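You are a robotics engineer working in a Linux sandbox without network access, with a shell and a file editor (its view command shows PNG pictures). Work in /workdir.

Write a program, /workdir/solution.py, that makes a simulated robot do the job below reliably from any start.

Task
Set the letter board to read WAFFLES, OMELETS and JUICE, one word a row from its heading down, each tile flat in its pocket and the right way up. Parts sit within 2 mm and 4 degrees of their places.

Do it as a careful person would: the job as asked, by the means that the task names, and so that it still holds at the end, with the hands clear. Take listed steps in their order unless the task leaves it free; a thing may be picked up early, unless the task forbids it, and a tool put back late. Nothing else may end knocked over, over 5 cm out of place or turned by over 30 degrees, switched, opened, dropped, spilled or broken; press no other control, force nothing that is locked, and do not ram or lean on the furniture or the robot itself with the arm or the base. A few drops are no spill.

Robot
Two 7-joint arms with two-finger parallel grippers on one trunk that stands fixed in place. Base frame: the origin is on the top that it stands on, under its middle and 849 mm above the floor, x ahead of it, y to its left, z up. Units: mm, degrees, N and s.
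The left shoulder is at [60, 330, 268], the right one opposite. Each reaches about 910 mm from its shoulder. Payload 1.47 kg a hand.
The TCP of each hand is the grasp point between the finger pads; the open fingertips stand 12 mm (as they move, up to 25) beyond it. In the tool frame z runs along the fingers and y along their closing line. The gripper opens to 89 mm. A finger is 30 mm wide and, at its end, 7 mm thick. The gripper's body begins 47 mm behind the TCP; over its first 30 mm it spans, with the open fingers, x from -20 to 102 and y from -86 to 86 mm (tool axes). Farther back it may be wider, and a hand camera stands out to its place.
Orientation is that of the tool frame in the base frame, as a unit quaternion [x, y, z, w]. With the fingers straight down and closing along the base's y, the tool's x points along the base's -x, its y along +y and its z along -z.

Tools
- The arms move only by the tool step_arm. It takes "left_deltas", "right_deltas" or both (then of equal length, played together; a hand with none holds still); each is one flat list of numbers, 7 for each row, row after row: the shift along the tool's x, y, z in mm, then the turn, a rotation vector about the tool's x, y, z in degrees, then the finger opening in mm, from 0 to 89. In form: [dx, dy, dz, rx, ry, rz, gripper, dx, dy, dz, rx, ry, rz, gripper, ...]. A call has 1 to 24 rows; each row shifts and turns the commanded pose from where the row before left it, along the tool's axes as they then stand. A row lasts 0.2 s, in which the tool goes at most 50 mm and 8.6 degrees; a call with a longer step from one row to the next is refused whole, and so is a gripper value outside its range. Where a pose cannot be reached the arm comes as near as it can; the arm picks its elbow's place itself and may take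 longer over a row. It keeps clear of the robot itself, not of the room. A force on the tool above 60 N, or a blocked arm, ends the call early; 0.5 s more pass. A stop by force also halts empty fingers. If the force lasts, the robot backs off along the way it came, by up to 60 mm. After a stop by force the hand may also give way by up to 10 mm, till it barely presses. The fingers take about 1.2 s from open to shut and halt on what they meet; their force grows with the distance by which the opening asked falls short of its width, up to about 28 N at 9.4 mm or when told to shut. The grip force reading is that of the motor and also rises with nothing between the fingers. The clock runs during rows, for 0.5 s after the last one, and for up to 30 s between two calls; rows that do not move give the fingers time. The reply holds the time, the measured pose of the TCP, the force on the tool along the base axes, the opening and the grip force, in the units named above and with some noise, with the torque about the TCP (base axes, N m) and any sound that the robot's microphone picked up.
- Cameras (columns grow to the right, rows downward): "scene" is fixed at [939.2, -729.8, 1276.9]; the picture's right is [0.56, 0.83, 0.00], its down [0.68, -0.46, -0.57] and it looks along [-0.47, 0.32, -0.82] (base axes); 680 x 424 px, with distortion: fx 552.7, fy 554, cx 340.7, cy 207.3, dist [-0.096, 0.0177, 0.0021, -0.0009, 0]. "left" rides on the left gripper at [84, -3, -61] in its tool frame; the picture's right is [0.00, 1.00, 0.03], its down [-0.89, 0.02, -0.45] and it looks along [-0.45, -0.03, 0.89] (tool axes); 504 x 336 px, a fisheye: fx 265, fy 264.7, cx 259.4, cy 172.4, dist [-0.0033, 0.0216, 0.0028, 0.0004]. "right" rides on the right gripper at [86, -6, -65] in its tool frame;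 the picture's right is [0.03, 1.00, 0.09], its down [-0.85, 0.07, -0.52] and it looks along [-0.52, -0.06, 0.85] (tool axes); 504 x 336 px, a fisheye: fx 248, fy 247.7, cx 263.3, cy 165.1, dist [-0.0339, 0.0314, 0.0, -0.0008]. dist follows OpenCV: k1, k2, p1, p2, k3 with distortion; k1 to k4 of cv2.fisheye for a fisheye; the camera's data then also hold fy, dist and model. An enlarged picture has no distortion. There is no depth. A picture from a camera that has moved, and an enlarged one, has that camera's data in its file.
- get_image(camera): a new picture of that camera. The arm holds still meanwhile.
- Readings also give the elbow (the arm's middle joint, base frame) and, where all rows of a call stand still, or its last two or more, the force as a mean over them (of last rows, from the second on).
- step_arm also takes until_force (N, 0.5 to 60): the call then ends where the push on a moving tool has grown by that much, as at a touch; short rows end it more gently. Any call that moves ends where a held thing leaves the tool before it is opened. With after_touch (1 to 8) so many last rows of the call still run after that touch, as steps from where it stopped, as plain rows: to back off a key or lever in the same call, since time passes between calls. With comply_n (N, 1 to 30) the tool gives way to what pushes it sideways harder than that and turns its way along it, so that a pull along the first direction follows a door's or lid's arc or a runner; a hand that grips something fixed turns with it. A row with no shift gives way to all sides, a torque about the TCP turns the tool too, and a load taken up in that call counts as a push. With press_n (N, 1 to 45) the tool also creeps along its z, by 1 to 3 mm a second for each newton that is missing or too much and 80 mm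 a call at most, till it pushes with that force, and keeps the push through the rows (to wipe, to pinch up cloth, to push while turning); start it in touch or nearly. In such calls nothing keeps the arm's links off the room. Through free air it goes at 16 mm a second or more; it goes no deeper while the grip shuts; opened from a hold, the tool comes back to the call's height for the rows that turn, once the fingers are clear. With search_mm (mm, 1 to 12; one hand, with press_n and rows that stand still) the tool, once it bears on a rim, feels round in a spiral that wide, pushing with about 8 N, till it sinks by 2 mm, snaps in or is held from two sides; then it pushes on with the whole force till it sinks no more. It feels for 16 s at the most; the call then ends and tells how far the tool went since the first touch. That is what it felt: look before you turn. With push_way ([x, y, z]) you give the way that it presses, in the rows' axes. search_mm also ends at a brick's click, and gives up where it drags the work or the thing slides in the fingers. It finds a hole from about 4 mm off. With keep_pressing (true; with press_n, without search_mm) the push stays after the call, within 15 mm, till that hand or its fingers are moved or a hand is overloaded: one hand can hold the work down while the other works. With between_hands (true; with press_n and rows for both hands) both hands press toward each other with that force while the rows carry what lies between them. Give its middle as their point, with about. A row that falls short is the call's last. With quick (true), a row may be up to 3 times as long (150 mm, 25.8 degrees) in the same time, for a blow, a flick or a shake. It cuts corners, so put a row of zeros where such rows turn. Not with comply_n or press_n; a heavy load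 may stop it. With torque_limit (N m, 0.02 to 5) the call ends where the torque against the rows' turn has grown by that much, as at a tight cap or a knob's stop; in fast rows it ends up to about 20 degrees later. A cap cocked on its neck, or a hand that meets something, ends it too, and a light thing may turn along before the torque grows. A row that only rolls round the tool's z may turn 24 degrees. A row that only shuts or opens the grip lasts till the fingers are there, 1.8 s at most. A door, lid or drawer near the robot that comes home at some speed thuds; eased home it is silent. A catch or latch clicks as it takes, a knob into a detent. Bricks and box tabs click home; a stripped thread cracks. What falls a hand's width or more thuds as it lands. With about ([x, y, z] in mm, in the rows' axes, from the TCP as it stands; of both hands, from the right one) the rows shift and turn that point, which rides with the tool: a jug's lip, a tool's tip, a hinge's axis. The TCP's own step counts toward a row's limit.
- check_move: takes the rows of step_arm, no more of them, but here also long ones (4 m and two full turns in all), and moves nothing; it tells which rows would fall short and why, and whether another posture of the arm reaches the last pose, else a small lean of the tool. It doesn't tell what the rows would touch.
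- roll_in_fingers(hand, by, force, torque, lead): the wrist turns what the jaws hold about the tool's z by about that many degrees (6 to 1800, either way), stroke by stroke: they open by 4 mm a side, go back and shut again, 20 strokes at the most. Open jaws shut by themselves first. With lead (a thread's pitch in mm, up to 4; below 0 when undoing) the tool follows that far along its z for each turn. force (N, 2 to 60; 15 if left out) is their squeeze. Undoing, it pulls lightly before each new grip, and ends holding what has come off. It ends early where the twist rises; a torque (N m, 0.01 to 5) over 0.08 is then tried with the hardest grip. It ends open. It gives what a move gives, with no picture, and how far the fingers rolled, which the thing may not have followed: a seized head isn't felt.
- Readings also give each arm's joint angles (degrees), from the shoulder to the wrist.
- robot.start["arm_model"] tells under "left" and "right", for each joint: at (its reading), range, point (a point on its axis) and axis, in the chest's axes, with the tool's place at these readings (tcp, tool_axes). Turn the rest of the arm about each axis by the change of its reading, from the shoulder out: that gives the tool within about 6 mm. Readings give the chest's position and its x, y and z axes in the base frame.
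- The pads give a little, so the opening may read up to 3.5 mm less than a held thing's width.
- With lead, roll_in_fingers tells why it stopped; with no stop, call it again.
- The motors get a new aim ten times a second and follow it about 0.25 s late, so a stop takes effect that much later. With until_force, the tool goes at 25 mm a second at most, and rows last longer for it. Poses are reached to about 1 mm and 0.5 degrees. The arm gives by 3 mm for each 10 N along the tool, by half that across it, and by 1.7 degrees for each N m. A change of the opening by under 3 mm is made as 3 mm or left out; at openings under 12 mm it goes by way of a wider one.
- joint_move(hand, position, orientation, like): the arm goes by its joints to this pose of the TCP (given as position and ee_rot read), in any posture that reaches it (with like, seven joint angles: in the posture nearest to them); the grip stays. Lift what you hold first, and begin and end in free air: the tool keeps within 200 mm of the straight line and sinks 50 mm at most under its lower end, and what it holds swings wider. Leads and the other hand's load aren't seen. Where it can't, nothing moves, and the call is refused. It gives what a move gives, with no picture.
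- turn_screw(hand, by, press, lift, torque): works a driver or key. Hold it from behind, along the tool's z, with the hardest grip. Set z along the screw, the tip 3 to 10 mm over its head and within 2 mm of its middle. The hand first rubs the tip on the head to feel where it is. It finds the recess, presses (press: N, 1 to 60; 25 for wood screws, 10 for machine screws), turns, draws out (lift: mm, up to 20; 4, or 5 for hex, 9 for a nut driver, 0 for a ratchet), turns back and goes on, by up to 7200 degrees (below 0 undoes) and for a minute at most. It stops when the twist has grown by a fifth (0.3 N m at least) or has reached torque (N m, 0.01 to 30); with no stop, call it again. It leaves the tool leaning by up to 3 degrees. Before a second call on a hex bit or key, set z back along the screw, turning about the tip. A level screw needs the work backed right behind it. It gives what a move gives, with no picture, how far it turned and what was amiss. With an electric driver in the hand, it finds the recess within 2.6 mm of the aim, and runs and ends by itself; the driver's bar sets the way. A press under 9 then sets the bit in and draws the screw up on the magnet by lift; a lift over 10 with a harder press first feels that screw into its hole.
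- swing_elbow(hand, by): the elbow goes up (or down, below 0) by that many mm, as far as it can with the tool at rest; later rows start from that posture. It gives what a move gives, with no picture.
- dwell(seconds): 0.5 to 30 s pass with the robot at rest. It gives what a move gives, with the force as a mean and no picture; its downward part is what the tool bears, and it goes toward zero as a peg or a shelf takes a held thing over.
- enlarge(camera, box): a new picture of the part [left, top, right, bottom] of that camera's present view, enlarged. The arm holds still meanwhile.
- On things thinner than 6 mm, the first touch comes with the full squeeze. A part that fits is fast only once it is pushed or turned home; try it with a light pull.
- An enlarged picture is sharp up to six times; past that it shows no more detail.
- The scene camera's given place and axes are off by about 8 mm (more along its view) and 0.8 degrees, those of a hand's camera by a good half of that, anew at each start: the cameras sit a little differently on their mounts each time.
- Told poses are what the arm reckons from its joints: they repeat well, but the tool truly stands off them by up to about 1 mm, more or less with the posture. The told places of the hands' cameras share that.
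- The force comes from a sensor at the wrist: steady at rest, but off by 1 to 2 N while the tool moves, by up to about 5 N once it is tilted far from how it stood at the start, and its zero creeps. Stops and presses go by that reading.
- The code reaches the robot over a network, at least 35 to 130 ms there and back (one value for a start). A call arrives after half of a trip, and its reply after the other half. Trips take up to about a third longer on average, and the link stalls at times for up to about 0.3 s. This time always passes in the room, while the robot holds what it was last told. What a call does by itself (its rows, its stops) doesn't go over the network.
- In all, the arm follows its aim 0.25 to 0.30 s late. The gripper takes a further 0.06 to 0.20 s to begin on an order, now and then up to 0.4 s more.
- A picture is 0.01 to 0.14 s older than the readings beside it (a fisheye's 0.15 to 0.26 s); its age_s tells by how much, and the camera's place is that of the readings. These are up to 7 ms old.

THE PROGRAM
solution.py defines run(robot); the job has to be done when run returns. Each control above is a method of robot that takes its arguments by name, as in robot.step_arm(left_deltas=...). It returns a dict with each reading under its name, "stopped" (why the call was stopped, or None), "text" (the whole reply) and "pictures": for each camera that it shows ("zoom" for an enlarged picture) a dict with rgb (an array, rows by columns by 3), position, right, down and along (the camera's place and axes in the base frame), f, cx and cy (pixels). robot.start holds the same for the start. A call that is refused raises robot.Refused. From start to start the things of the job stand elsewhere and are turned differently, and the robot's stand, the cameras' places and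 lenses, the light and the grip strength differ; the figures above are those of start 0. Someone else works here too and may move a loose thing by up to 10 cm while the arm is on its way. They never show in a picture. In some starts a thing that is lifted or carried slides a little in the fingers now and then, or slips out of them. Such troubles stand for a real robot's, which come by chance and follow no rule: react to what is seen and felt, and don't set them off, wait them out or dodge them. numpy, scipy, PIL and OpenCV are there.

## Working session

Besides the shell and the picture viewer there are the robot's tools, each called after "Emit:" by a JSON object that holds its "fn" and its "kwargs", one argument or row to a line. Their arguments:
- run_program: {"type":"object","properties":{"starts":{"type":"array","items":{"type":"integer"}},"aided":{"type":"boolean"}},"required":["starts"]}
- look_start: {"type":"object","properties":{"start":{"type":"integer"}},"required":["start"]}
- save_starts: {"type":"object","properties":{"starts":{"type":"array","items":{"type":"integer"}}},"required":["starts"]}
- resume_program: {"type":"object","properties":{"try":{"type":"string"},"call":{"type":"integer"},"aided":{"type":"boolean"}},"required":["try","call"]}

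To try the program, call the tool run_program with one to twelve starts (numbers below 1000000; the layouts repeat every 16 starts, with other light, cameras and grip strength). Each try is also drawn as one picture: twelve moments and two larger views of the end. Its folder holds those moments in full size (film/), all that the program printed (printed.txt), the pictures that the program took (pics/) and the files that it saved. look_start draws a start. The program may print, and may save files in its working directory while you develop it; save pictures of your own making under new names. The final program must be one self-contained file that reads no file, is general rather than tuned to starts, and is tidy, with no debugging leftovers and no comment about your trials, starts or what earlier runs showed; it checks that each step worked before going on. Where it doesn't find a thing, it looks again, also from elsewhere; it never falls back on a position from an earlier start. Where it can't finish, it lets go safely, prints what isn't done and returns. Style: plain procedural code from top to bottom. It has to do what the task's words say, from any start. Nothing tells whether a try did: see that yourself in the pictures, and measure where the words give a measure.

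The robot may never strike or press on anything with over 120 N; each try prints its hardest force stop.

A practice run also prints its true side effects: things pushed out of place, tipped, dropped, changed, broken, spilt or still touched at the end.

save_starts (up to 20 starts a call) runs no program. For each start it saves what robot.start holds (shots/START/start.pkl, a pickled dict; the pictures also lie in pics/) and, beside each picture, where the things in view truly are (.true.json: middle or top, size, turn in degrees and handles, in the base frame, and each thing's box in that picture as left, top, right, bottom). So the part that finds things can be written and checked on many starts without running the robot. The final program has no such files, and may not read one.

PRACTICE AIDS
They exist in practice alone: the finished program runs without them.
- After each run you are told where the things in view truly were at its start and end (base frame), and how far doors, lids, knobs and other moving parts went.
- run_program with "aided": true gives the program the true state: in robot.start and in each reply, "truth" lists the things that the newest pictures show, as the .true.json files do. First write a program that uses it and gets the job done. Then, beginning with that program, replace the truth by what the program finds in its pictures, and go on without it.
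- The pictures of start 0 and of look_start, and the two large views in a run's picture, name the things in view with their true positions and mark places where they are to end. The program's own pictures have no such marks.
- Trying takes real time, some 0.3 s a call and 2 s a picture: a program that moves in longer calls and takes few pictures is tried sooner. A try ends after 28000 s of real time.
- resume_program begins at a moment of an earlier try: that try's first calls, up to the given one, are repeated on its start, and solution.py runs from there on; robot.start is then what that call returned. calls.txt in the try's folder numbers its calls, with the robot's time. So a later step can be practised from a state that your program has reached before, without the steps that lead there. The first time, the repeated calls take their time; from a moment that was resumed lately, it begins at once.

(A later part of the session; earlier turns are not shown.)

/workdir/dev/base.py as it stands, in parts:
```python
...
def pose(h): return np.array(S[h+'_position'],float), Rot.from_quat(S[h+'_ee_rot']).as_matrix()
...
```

View /workdir/dev/m.png

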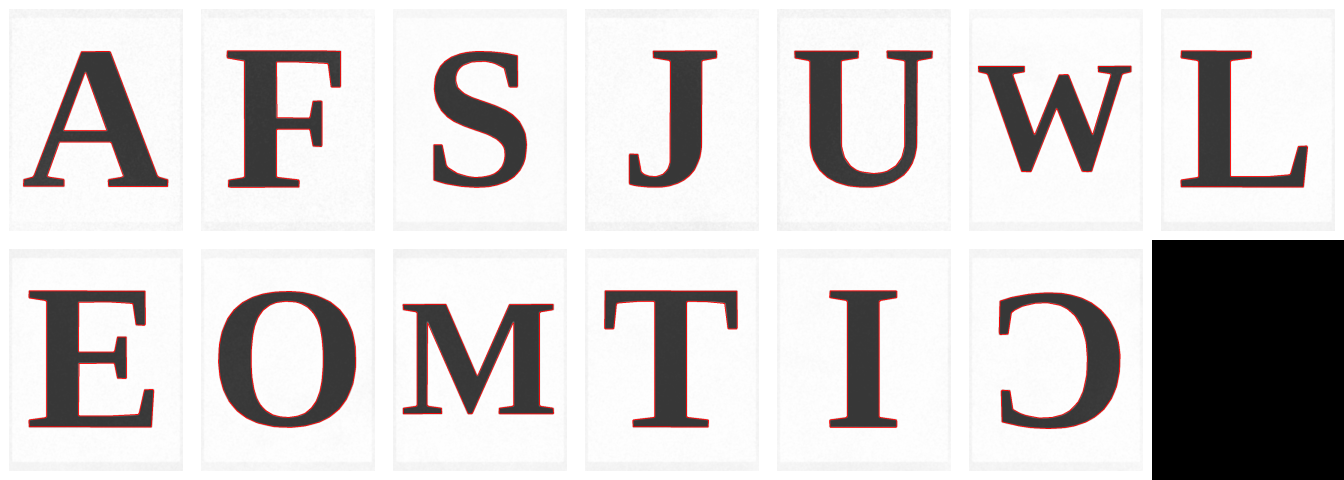

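```bash
cd /workdir; mkdir -p src; python3 - <<'E'
import pickle,numpy as np,cv2,textwrap,glob
G=pickle.load(open('dev/glyphs.pkl','rb')); G['C']=[-q for q in G['C']]
out=['# Outlines of the letters as x,y from the middle of a tile\'s face, in tenths of a unit, with the ink on the left.','GLYPHS = {']
for k in sorted(G):
    parts=[]
    for n,q in enumerate(G[k]):
        a=cv2.contourArea(q.astype(np.float32),True)
        if (a>0)!=(n==0): q=q[::-1]
        q=q[np.any(q!=np.roll(q,1,0),1)]
        parts.append(' '.join(f'{x},{y}' for x,y in q))
    L=textwrap.wrap(' | '.join(parts),106)
    for i,l in enumerate(L):
        out.append((f'    "{k}": ' if i==0 else ' '*9)+'"'+l+('",' if i==len(L)-1 else ' "'))
out.append('}')
open('src/01_glyphs.py','w').write('\n'.join(out)+'\n'); print(len(out))
for i in sorted(glob.glob('shots/*')):
    s=pickle.load(open(i+'/start.pkl','rb')); print(i[6:],np.round(s['left_joint angles']).astype(int),np.round(s['right_joint angles']).astype(int))
E
cat > src/00_head.py <<'E'
"""Sets a letter board: finds the board and the tiles, then seats the tiles one by one, checking each."""
import itertools
from types import SimpleNamespace

import cv2
import numpy as np
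from scipy import ndimage
from scipy.optimize import least_squares
from scipy.spatial.transform import Rotation

WORDS = ("WAFFLES", "OMELETS", "JUICE")

# Proportions of the board and its tiles. The size of a unit (job.scale, about 1 mm) is measured.
TILE = np.array([32.0, 40.0])
POCKET = np.array([33.2, 41.2])
BOARD = np.array([340.0, 232.0])
PANEL = np.array([320.0, 212.0])
POCKETS = [(letter, 44.0 * (column - (len(word) - 1) / 2), 43.0 - 60.0 * row)
           for row, word in enumerate(WORDS) for column, letter in enumerate(word)]
# Heights in tile thicknesses (job.thick, measured): panel over table, frame over panel, depth of a pocket.
PANEL_HEIGHT, FRAME_LIP, POCKET_DEPTH = 15 / 14, 2 / 14, 5 / 14

E
cat > src/02_arm.py <<'E'

SIDE = {"left": 1, "right": -1}
HIGH = 350.0          # height of the TCP that is clear of everything on the table
NARROW = 16.0         # opening at which the fingers hide little of the hand camera's view
FINGERS_DOWN = np.diag([1.0, -1.0, -1.0])

job = SimpleNamespace()


# ---------------------------------------------------------------- frames
# A frame is a 4 x 4 matrix. A stance of the tool is (x, y, z, heading, pitch, roll): the heading is the way
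# its camera side faces, and a positive pitch swings the fingertips to that side.

def frame(turn=np.eye(3), place=(0, 0, 0)):
    result = np.eye(4)
    result[:3, :3], result[:3, 3] = turn, place
    return result


def flat_frame(place, yaw):
    return frame(Rotation.from_euler("z", yaw, degrees=True).as_matrix(), place)


def nudge(change):
    """The frame of a shift in mm and a rotation vector in degrees."""
    return frame(cv2.Rodrigues(np.radians(change[3:6]))[0], change[:3])


def carried(pose, points):
    return np.asarray(points, float) @ pose[:3, :3].T + pose[:3, 3]


def within(pose, points):
    return (np.asarray(points, float) - pose[:3, 3]) @ pose[:3, :3]


def yaw_of(pose):
    return np.degrees(np.arctan2(pose[1, 0], pose[0, 0]))


def tilt_of(pose):
    return np.degrees(np.arccos(np.clip(pose[2, 2], -1, 1)))


def wrap(angle):
    return (angle + 180) % 360 - 180


def length(vectors):
    return np.linalg.norm(vectors, axis=-1)


def lattice(xs, ys, zs):
    return np.array(list(itertools.product(xs, ys, zs)), float)


def tool_turns(stances):
    angles = np.asarray(stances, float)[..., 3:] * [1, -1, 1]
    return Rotation.from_euler("ZYX", angles, degrees=True).as_matrix() @ FINGERS_DOWN


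def tool_frame(stance):
    return frame(tool_turns(stance), stance[:3])


def bearing(hand, place):
    away = np.asarray(place, float)[..., :2] - job.shoulder[hand][:2]
    return np.degrees(np.arctan2(away[..., 1], away[..., 0]))


def stance_of(hand, pose, twist=0.0):
    """The stance of a tool frame, wound so that the wrist's twist is nearest to the given one."""
    heading, pitch, roll = Rotation.from_matrix(pose[:3, :3] @ FINGERS_DOWN).as_euler("ZYX", degrees=True)
    middle = bearing(hand, pose[:3, 3]) + twist
    return np.array([*pose[:3, 3], middle + wrap(heading - middle), -pitch, roll])


def polar_stance(hand, outward, radius, height, pitch=0.0):
    angle = SIDE[hand] * outward
    x, y = job.shoulder[hand][:2] + radius * np.array([np.cos(np.radians(angle)), np.sin(np.radians(angle))])
    return np.array([x, y, height, angle, pitch, 0.0])


def raised(stance, by):
    return stance + np.array([0, 0, by, 0, 0, 0])


def at_height(stance, height):
    return raised(stance, height - stance[2])


# ---------------------------------------------------------------- moving the arms

def command(control, **arguments):
    """Calls a control of the robot, keeps its readings and tells why it stopped, if it did."""
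    reply = getattr(job.robot, control)(**arguments)
    job.reading.update(reply)
    return reply["stopped"]


def measured(hand):
    return frame(Rotation.from_quat(job.reading[hand + "_ee_rot"]).as_matrix(), job.reading[hand + "_position"])


def stance_now(hand):
    return stance_of(hand, measured(hand), SIDE[hand] * job.reading[hand + "_joint angles"][6])


def finger_reach(opening):
    """How far the fingertips stand beyond the TCP; they swing on links as they shut."""
    return np.interp(opening, [0, 28, 40, 50, 60, 70, 89], [24.0, 24.5, 23.8, 22.5, 20.6, 18.3, 12.0])


def rows_along(start, stances, opening, stride, twist=8.0, rests=0):
    """Rows for step_arm that lead through the stances, with so many still rows after each."""
    rows = []
    for end in stances:
        count = int(np.ceil(max(length((end - start)[:3]) / stride, np.abs(end - start)[3:].sum() / twist, 1e-9)))
        poses = [tool_frame(stance) for stance in np.linspace(start, end, count + 1)]
        for before, after in zip(poses, poses[1:]):
            step = np.linalg.inv(before) @ after
            rows.append([*step[:3, 3], *Rotation.from_matrix(step[:3, :3]).as_rotvec(degrees=True), opening])
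        rows += [[0, 0, 0, 0, 0, 0, opening]] * rests
        start = end
    return np.array(rows, float)


def move(hand, *stances, opening=None, stride=45.0, rests=1, **guards):
    """Leads the tool through the stances. Tells why it didn't get there, or None if it did."""
    if opening is not None:
        job.opening[hand] = float(np.clip(opening, 0, 89))
    rows = rows_along(job.aim[hand], stances, job.opening[hand], stride, rests=rests)
    for part in np.array_split(rows, -(-len(rows) // 24)):
        stopped = command("step_arm", **{hand + "_deltas": part.ravel().tolist()}, **guards)
        if stopped:
            job.aim[hand] = stance_now(hand)
            return stopped
    miss = stance_now(hand) - stances[-1]
    miss[3] = wrap(miss[3])
    if length(miss[:3]) > 5 or length(miss[3:]) > 3:
        job.aim[hand] = stance_now(hand)
        return "the arm fell short"
    # Rows are relative, so in free air the readings slowly correct the reckoned aim.
    free = length(job.reading[hand + "_ft_force"]) < 1.5 or stances[-1][2] > 60
    job.aim[hand] = stances[-1] + (0.25 * miss if free else 0)
    return None


def can_follow(hand, stances, opening):
    rows = rows_along(job.aim[hand], stances, opening, stride=1000.0, twist=75.0)
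    try:
        return "short" not in job.robot.check_move(**{hand + "_deltas": rows.ravel().tolist()})["text"]
    except job.robot.Refused:
        return False


def rise(hand):
    """Takes the hand up to the clear height, drawing it in where it would be out of reach there."""
    now = job.aim[hand]
    if now[2] < HIGH - 5:
        radius = length(now[:2] - job.shoulder[hand][:2])
        top = polar_stance(hand, SIDE[hand] * bearing(hand, now), np.clip(radius, 330, 600), HIGH)
        top[3] = now[3]
        move(hand, top)


def park(hand):
    """Puts the hand high on its own side, with the elbow up and the wrist untwisted."""
    rest = polar_stance(hand, 35, 400, HIGH + 60)
    if length(job.aim[hand] - rest) < 5:
        return
    rise(hand)
    try:
        command("joint_move", hand=hand, position=rest[:3].tolist(), like=[-35, -25, 0, 114, 0, 91, 0],
                orientation=Rotation.from_matrix(tool_turns(rest)).as_quat().tolist())
        job.aim[hand] = rest if length(stance_now(hand) - rest) < 3 else stance_now(hand)
    except job.robot.Refused:
        move(hand, rest)


def take_turn(hand):
    park("left" if hand == "right" else "right")


# ---------------------------------------------------------------- cameras

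def as_view(camera, picture):
    axes = Rotation.from_matrix(np.array([picture["right"], picture["down"], picture["along"]]).T).as_matrix()
    return SimpleNamespace(camera=camera, rgb=np.ascontiguousarray(picture["rgb"], np.uint8),
                           told=frame(axes, picture["position"]), model=picture.get("model"),
                           dist=picture.get("dist"), centre=np.array([picture["cx"], picture["cy"]]),
                           focal=np.array([picture["f"], picture.get("fy", picture["f"])]))


def eye_of(view):
    """The camera's frame: as told, with the calibrated correction for how it sits on its mount."""
    return view.told @ job.mount[view.camera]


def project(view, points, eye=None):
    local = within(eye_of(view) if eye is None else eye, points)
    flat = local[..., :2] / np.maximum(local[..., 2:], 1e-3)
    radius = length(flat)[..., None] + 1e-9
    if view.model == "fisheye":
        angle = np.arctan(radius)
        flat = flat / radius * angle * np.polyval([*view.dist[::-1], 1], angle ** 2)
    elif view.dist is not None:
        k1, k2, p1, p2, k3 = view.dist
        near = flat * np.minimum(1, 1 / radius)
        square = np.minimum(radius, 1) ** 2
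        flat = flat * (np.polyval([k3, k2, k1, 1], square) + 2 * near @ [[p2], [p1]]) + square * [p2, p1]
    return flat * view.focal + view.centre


def on_level(view, pixels, height):
    """Where the rays of an enlarged picture's pixels meet a level plane; far off for those that don't."""
    eye = eye_of(view)
    rays = np.insert((np.asarray(pixels, float) - view.centre) / view.focal, 2, 1, axis=-1) @ eye[:3, :3].T
    return eye[:3, 3] + rays * (height - eye[2, 3]) / np.minimum(rays[..., 2:], -0.05)


def in_picture(view, pixels, margin=0):
    return np.all((pixels >= margin) & (pixels <= np.array(view.rgb.shape[1::-1]) - 1 - margin), axis=-1)


def sample(image, pixels, smooth=cv2.INTER_LINEAR):
    return cv2.remap(image, np.clip(pixels, -9, 9999).astype(np.float32), None, smooth)


def snapshot(camera):
    return as_view(camera, job.robot.get_image(camera=camera)["pictures"][camera])


def enlarged(hand, box):
    return as_view(hand, job.robot.enlarge(camera=hand, box=[int(edge) for edge in box])["pictures"]["zoom"])


def close_up(hand, points):
    """An enlarged picture of the part of the hand camera's view that holds the points."""
    lens = job.lens[hand]
    size = np.array(lens.rgb.shape[1::-1])
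    pixels = project(lens, points, measured(hand) @ job.bracket[hand] @ job.mount[hand])
    low = np.clip(pixels.min(axis=0), 0, size - 60)
    return enlarged(hand, [*low, *np.clip(pixels.max(axis=0), low + 60, size)])


def sweep(hand):
    """The hand camera's whole view in six overlapping enlarged pictures."""
    height, width = job.lens[hand].rgb.shape[:2]
    side = 0.57 * height
    return [enlarged(hand, [left, top, left + side, top + side])
            for top in (0, height - side) for left in np.linspace(0.03 * width, 0.97 * width - side, 3)]


def begin(robot):
    job.robot, job.reading = robot, dict(robot.start)
    job.shoulder = {hand: np.add(robot.start["chest position"], robot.start["arm_model"][hand]["point"][0])
                    for hand in SIDE}
    job.aim = {hand: stance_now(hand) for hand in SIDE}
    job.opening = {hand: 89.0 for hand in SIDE}
    job.lens = {camera: as_view(camera, picture) for camera, picture in robot.start["pictures"].items()}
    job.mount = {camera: np.eye(4) for camera in job.lens}
    job.bracket = {hand: np.linalg.inv(measured(hand)) @ job.lens[hand].told for hand in SIDE}
E
cat > dev/collect.py <<'E'

import pickle,time
def run(robot):
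    t0=time.time()
    begin(robot); T=robot.start['truth']
    wide=list(job.lens.values()); zooms=[]; cal=[]
    for hand in SIDE: rise(hand)
    for hand in sorted(SIDE,key=lambda h:-SIDE[h]*job.aim[h][1]): park(hand)
    print(job.reading['left_joint angles'],job.reading['right_joint angles'])
    wide.append(snapshot('scene'))
    for hand in SIDE:
        take_turn(hand)
        for outward,radius,pitch in [(50,400,0),(25,480,40),(5,400,0),(-10,520,35),(-35,500,35),(-40,400,0)]:
            r=move(hand,polar_stance(hand,outward,radius,HIGH,pitch),opening=NARROW,rests=2)
            if r: print(hand,outward,r)
            wide.append(snapshot(hand)); zooms+=sweep(hand)
        c=np.array(T[0]['centre']); B=flat_frame(c,T[0]['yaw'])
        if length(c[:2]-job.shoulder[hand][:2])>650: continue
        b=bearing(hand,c)
        move(hand,np.array([c[0],c[1],280,b,0,0]))
        for dx,z,a in [(0,230,0),(-50,200,-120),(40,110,-100),(0,90,0),(-40,110,100),(50,200,120)]:
            p=carried(B,[dx,0,z]); r=move(hand,np.array([*p,b+a,0,0]),rests=3)
            if r: print(hand,a,r)
            cal.append(enlarged(hand,[132,10,372,250]))
    print(time.time()-t0)
    pickle.dump((T,wide,zooms,cal,job.bracket),open('log.pkl','wb'))
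E
cat src/00_head.py src/01_glyphs.py src/02_arm.py dev/collect.py > solution.py; df -h . | tail -1
```

```text
46
0 [  18   21   22   87   -8   74 -139] [-88 -16  20 114   6  81 110]
1 [  56  -18  -17  117   -5   80 -140] [  63  -37  -36  126  -21   85 -145]
10 [-86 -15  -3 118  -1  78  92] [  45    6    6   96   -1   78 -129]
1000 [  41  -11   -2  120    0   71 -140] [  85  -44  -57  124  -36   85 -140]
11 [  60  -40  -36  134  -23   82 -146] [  45  -15   -7  114   -2   80 -141]
12 [-96 -19  33 114  10  82 114] [  37   -7    5  115    1   71 -138]
13 [  86  -43  -64  127  -39   78 -140] [  36   -7   -7  115   -1   72 -151]
14 [  92  -43  -58  130  -36   79 -129] [  26   -4    4  118    0   66 -150]
15 [  88  -56  -62  128  -47   88 -135] [  38  -12    0  117    0   75 -141]
16 [  62   -7  -19  106   -2   81 -136] [-67 -12  51 120  10  68 160]
17 [  50  -18  -12  120   -4   78 -141] [  65  -26  -37  122  -16   79 -146]
18 [-68 -12  51 115  10  73 159] [  36   -8    5  117    1   72 -140]
19 [-100  -76   49  115   56  118  131] [  37   -8    4  108    1   80 -140]
2 [  80  -49  -43  123  -31   96 -135] [  36  -10    4  118    1   72 -140]
20 [  47  -10  -19  122   -4   68 -151] [  61  -33  -24  127  -13   84 -138]
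26 [-87 -15  -2 124   0  71  92] [  35   13    8   96   -2   71 -137]
29 [-64 -18  54 119  15  72 164] [  39  -12    0  112    0   80 -141]
3 [  88  -49  -60  116  -41   93 -143] [  28    2    6  113    0   65 -146]
30 [  88  -44  -62  123  -38   83 -140] [  47  -16   -9  116   -2   80 -141]
32 [  24    8   14  107   -2   66 -141] [-62 -16  40 126  11  67 153]
4 [  50  -17  -12  117   -4   80 -141] [  82  -44  -62  129  -39   79 -143]
5 [  56  -19  -18  122   -6   76 -140] [  61  -35  -24  126  -14   86 -138]
5003 [  48  -29  -27  133  -14   74 -152] [ 101    1  -68  111    1   69 -147]
6 [  22  -21  -11  130   -4   70 -166] [  42  -13   -3  114   -1   79 -141]
7 [  50  -27  -15  123   -7   83 -143] [  67  -19  -39  127  -13   69 -146]
8 [  25    2    9  113    0   65 -145] [  77  -54  -55  131  -42   88 -141]
9 [  13   18   25   90   -8   73 -141] [  70  -57  -48  129  -38   95 -145]
/dev/vda        252G  1.6G   80G   2% /
```

Emit:
{"fn": "run_program", "kwargs": {
  "starts": [0,4,7,15],
  "aided": true
}}

```text
start 0: the program ran to its end; ended at 94 s after 129 calls; force stops 0; side effects: none; picture: runs/008_start0/film.png
truly, at the start (base frame, mm): letter board middle [337.0, -108.0, 0.0], turned 91.0 degrees; letter tile middle [415.0, 162.0, -2.0], turned 78.0 degrees; letter tile middle [335.0, -439.0, -2.0], turned 163.0 degrees; letter tile middle [249.0, -385.0, -2.0], turned 176.0 degrees; letter tile middle [323.0, -323.0, -2.0], turned 89.0 degrees; letter tile middle [458.0, -334.0, -2.0], turned -39.0 degrees; letter tile middle [331.0, 211.0, -2.0], turned -159.0 degrees; letter tile middle [416.0, -507.0, -2.0], turned 11.0 degrees; letter tile middle [444.0, -431.0, -2.0], turned 164.0 degrees; letter tile middle [338.0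, 96.0, -2.0], turned 178.0 degrees; letter tile middle [390.0, -356.0, -2.0], turned -12.0 degrees; letter tile middle [194.0, 120.0, -2.0], turned -167.0 degrees; letter tile middle [224.0, 217.0, -2.0], turned 119.0 degrees; letter tile middle [566.0, -389.0, -2.0], turned 25.0 degrees; letter tile middle [514.0, 146.0, -2.0], turned 98.0 degrees; letter tile middle [506.0, 75.0, -2.0], turned 164.0 degrees
truly, at the end (base frame, mm): letter board middle [337.0, -108.0, 0.0], turned 91.0 degrees; letter tile middle [415.0, 162.0, -2.0], turned 78.0 degrees; letter tile middle [335.0, -439.0, -2.0], turned 163.0 degrees; letter tile middle [249.0, -385.0, -2.0], turned 176.0 degrees; letter tile middle [323.0, -323.0, -2.0], turned 89.0 degrees; letter tile middle [458.0, -334.0, -2.0], turned -39.0 degrees; letter tile middle [331.0, 211.0, -2.0], turned -159.0 degrees; letter tile middle [416.0, -507.0, -2.0], turned 11.0 degrees; letter tile middle [444.0, -431.0, -2.0], turned 164.0 degrees; letter tile middle [338.0, 96.0, -2.0], turned 178.0 degrees; letter tile middle [390.0, -356.0, -2.0], turned -12.0 degrees; letter tile middle [194.0, 120.0, -2.0], turned -167.0 degrees; letter tile middle [224.0, 217.0, -2.0], turned 119.0 degrees; letter tile middle [566.0, -389.0, -2.0], turned 25.0 degrees; letter tile middle [514.0, 146.0, -2.0], turned 98.0 degrees; letter tile middle [506.0, 75.0, -2.0], turned 164.0 degrees
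[-33.3, -13.2, -1.5, 100.8, -0.3, 92.2, 0.3] [-37.6, -13.1, 2.1, 100.8, 0.7, 92.3, -0.8]
140.70704126358032

start 4: the program ran to its end; ended at 85 s after 129 calls; force stops 0; side effects: none; picture: runs/008_start4/film.png
truly, at the start (base frame, mm): letter board middle [382.0, 47.0, 8.0], turned 92.0 degrees; letter tile middle [620.0, 255.0, 6.0], turned -173.0 degrees; letter tile middle [123.0, -244.0, 6.0], turned 109.0 degrees; letter tile middle [617.0, 543.0, 6.0], turned 154.0 degrees; letter tile middle [403.0, -348.0, 6.0], turned -162.0 degrees; letter tile middle [307.0, -286.0, 6.0], turned 139.0 degrees; letter tile middle [503.0, 278.0, 6.0], turned -176.0 degrees; letter tile middle [417.0, -264.0, 6.0], turned 167.0 degrees; letter tile middle [358.0, -200.0, 6.0], turned 80.0 degrees; letter tile middle [591.0, -253.0, 6.0], turned -63.0 degrees; letter tile middle [515.0, 365.0, 6.0], turned -115.0 degrees; letter tile middle [372.0, 458.0, 6.0], turned 173.0 degrees; letter tile middle [208.0, 269.0, 6.0], turned -54.0 degrees; letter tile middle [94.0, 192.0, 6.0], turned 112.0 degrees; letter tile middle [203.0, -152.0, 6.0], turned 159.0 degrees; letter tile middle [420.0, -196.0, 6.0], turned -179.0 degrees
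truly, at the end (base frame, mm): letter board middle [382.0, 47.0, 8.0], turned 92.0 degrees; letter tile middle [620.0, 255.0, 6.0], turned -173.0 degrees; letter tile middle [123.0, -244.0, 6.0], turned 109.0 degrees; letter tile middle [617.0, 543.0, 6.0], turned 154.0 degrees; letter tile middle [403.0, -348.0, 6.0], turned -162.0 degrees; letter tile middle [307.0, -286.0, 6.0], turned 139.0 degrees; letter tile middle [503.0, 278.0, 6.0], turned -176.0 degrees; letter tile middle [417.0, -264.0, 6.0], turned 167.0 degrees; letter tile middle [358.0, -200.0, 6.0], turned 80.0 degrees; letter tile middle [591.0, -253.0, 6.0], turned -63.0 degrees; letter tile middle [515.0, 365.0, 6.0], turned -115.0 degrees; letter tile middle [372.0, 458.0, 6.0], turned 173.0 degrees; letter tile middle [208.0, 269.0, 6.0], turned -54.0 degrees; letter tile middle [94.0, 192.0, 6.0], turned 112.0 degrees; letter tile middle [203.0, -152.0, 6.0], turned 159.0 degrees; letter tile middle [420.0, -196.0, 6.0], turned -179.0 degrees
[-34.7, -13.0, -0.3, 100.6, -0.1, 92.5, 0.0] [-34.4, -13.2, -0.5, 100.9, 0.0, 92.1, 0.0]
133.31143498420715

start 7: the program ran to its end; ended at 84 s after 129 calls; force stops 0; side effects: none; picture: runs/008_start7/film.png
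truly, at the start (base frame, mm): letter board middle [367.0, 6.0, 5.0], turned -86.0 degrees; letter tile middle [351.0, 198.0, 3.0], turned -85.0 degrees; letter tile middle [194.0, 298.0, 3.0], turned 180.0 degrees; letter tile middle [223.0, 221.0, 3.0], turned 5.0 degrees; letter tile middle [402.0, 374.0, 3.0], turned -68.0 degrees; letter tile middle [43.0, 235.0, 3.0], turned 23.0 degrees; letter tile middle [146.0, 206.0, 3.0], turned -10.0 degrees; letter tile middle [380.0, -343.0, 3.0], turned 11.0 degrees; letter tile middle [328.0, -241.0, 3.0], turned 48.0 degrees; letter tile middle [154.0, 365.0, 3.0], turned -17.0 degrees; letter tile middle [398.0, 297.0, 3.0], turned -63.0 degrees; letter tile middle [290.0, -368.0, 3.0], turned 119.0 degrees; letter tile middle [560.0, 178.0, 3.0], turned -133.0 degrees; letter tile middle [333.0, -467.0, 3.0], turned -107.0 degrees; letter tile middle [589.0, -318.0, 3.0], turned -67.0 degrees; letter tile middle [428.0, -431.0, 3.0], turned -9.0 degrees
truly, at the end (base frame, mm): letter board middle [367.0, 6.0, 5.0], turned -86.0 degrees; letter tile middle [351.0, 198.0, 3.0], turned -85.0 degrees; letter tile middle [194.0, 298.0, 3.0], turned 180.0 degrees; letter tile middle [223.0, 221.0, 3.0], turned 5.0 degrees; letter tile middle [402.0, 374.0, 3.0], turned -68.0 degrees; letter tile middle [43.0, 235.0, 3.0], turned 23.0 degrees; letter tile middle [146.0, 206.0, 3.0], turned -10.0 degrees; letter tile middle [380.0, -343.0, 3.0], turned 11.0 degrees; letter tile middle [328.0, -241.0, 3.0], turned 48.0 degrees; letter tile middle [154.0, 365.0, 3.0], turned -17.0 degrees; letter tile middle [398.0, 297.0, 3.0], turned -63.0 degrees; letter tile middle [290.0, -368.0, 3.0], turned 119.0 degrees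; letter tile middle [560.0, 178.0, 3.0], turned -133.0 degrees; letter tile middle [333.0, -467.0, 3.0], turned -107.0 degrees; letter tile middle [589.0, -318.0, 3.0], turned -67.0 degrees; letter tile middle [428.0, -431.0, 3.0], turned -9.0 degrees
[-33.4, -13.0, -1.4, 100.7, -0.1, 92.4, 0.1] [-33.6, -13.1, -1.2, 100.7, -0.3, 92.4, 0.2]
134.52810096740723

start 15: the program ran to its end; ended at 95 s after 129 calls; force stops 0; side effects: none; picture: runs/008_start15/film.png
truly, at the start (base frame, mm): letter board middle [334.0, -6.0, 4.0], turned 91.0 degrees; letter tile middle [197.0, -243.0, 2.0], turned -85.0 degrees; letter tile middle [512.0, 238.0, 2.0], turned 66.0 degrees; letter tile middle [458.0, -328.0, 2.0], turned 22.0 degrees; letter tile middle [329.0, 352.0, 2.0], turned -144.0 degrees; letter tile middle [364.0, -405.0, 2.0], turned 175.0 degrees; letter tile middle [273.0, -240.0, 2.0], turned 162.0 degrees; letter tile middle [400.0, -287.0, 2.0], turned 166.0 degrees; letter tile middle [570.0, -423.0, 2.0], turned 115.0 degrees; letter tile middle [595.0, 148.0, 2.0], turned -7.0 degrees; letter tile middle [368.0, 227.0, 2.0], turned -134.0 degrees; letter tile middle [131.0, -215.0, 2.0], turned 76.0 degrees; letter tile middle [411.0, 316.0, 2.0], turned -112.0 degrees; letter tile middle [255.0, -347.0, 2.0], turned -1.0 degrees; letter tile middle [345.0, -251.0, 2.0], turned 178.0 degrees; letter tile middle [68.0, 166.0, 2.0], turned 138.0 degrees
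truly, at the end (base frame, mm): letter board middle [334.0, -6.0, 4.0], turned 91.0 degrees; letter tile middle [197.0, -243.0, 2.0], turned -85.0 degrees; letter tile middle [512.0, 238.0, 2.0], turned 66.0 degrees; letter tile middle [458.0, -328.0, 2.0], turned 22.0 degrees; letter tile middle [329.0, 352.0, 2.0], turned -144.0 degrees; letter tile middle [364.0, -405.0, 2.0], turned 175.0 degrees; letter tile middle [273.0, -240.0, 2.0], turned 162.0 degrees; letter tile middle [400.0, -287.0, 2.0], turned 166.0 degrees; letter tile middle [570.0, -423.0, 2.0], turned 115.0 degrees; letter tile middle [595.0, 148.0, 2.0], turned -7.0 degrees; letter tile middle [368.0, 227.0, 2.0], turned -134.0 degrees; letter tile middle [131.0, -215.0, 2.0], turned 76.0 degrees; letter tile middle [411.0, 316.0, 2.0], turned -112.0 degrees; letter tile middle [255.0, -347.0, 2.0], turned -1.0 degrees; letter tile middle [345.0, -251.0, 2.0], turned 178.0 degrees; letter tile middle [68.0, 166.0, 2.0], turned 138.0 degrees
[-35.3, -13.0, 0.2, 100.6, 0.2, 92.6, 0.0] [-34.4, -13.2, -0.6, 100.8, 0.0, 92.2, -0.2]
150.15022706985474
```

```bash
cd /workdir; du -sh runs/*
```

```text
956K	runs/003_start3
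17M	runs/004_start3
6.3M	runs/005_start3
33M	runs/006_start11
14M	runs/006_start3
30M	runs/006_start8
65M	runs/007_start3
107M	runs/008_start0
109M	runs/008_start15
108M	runs/008_start4
106M	runs/008_start7
```

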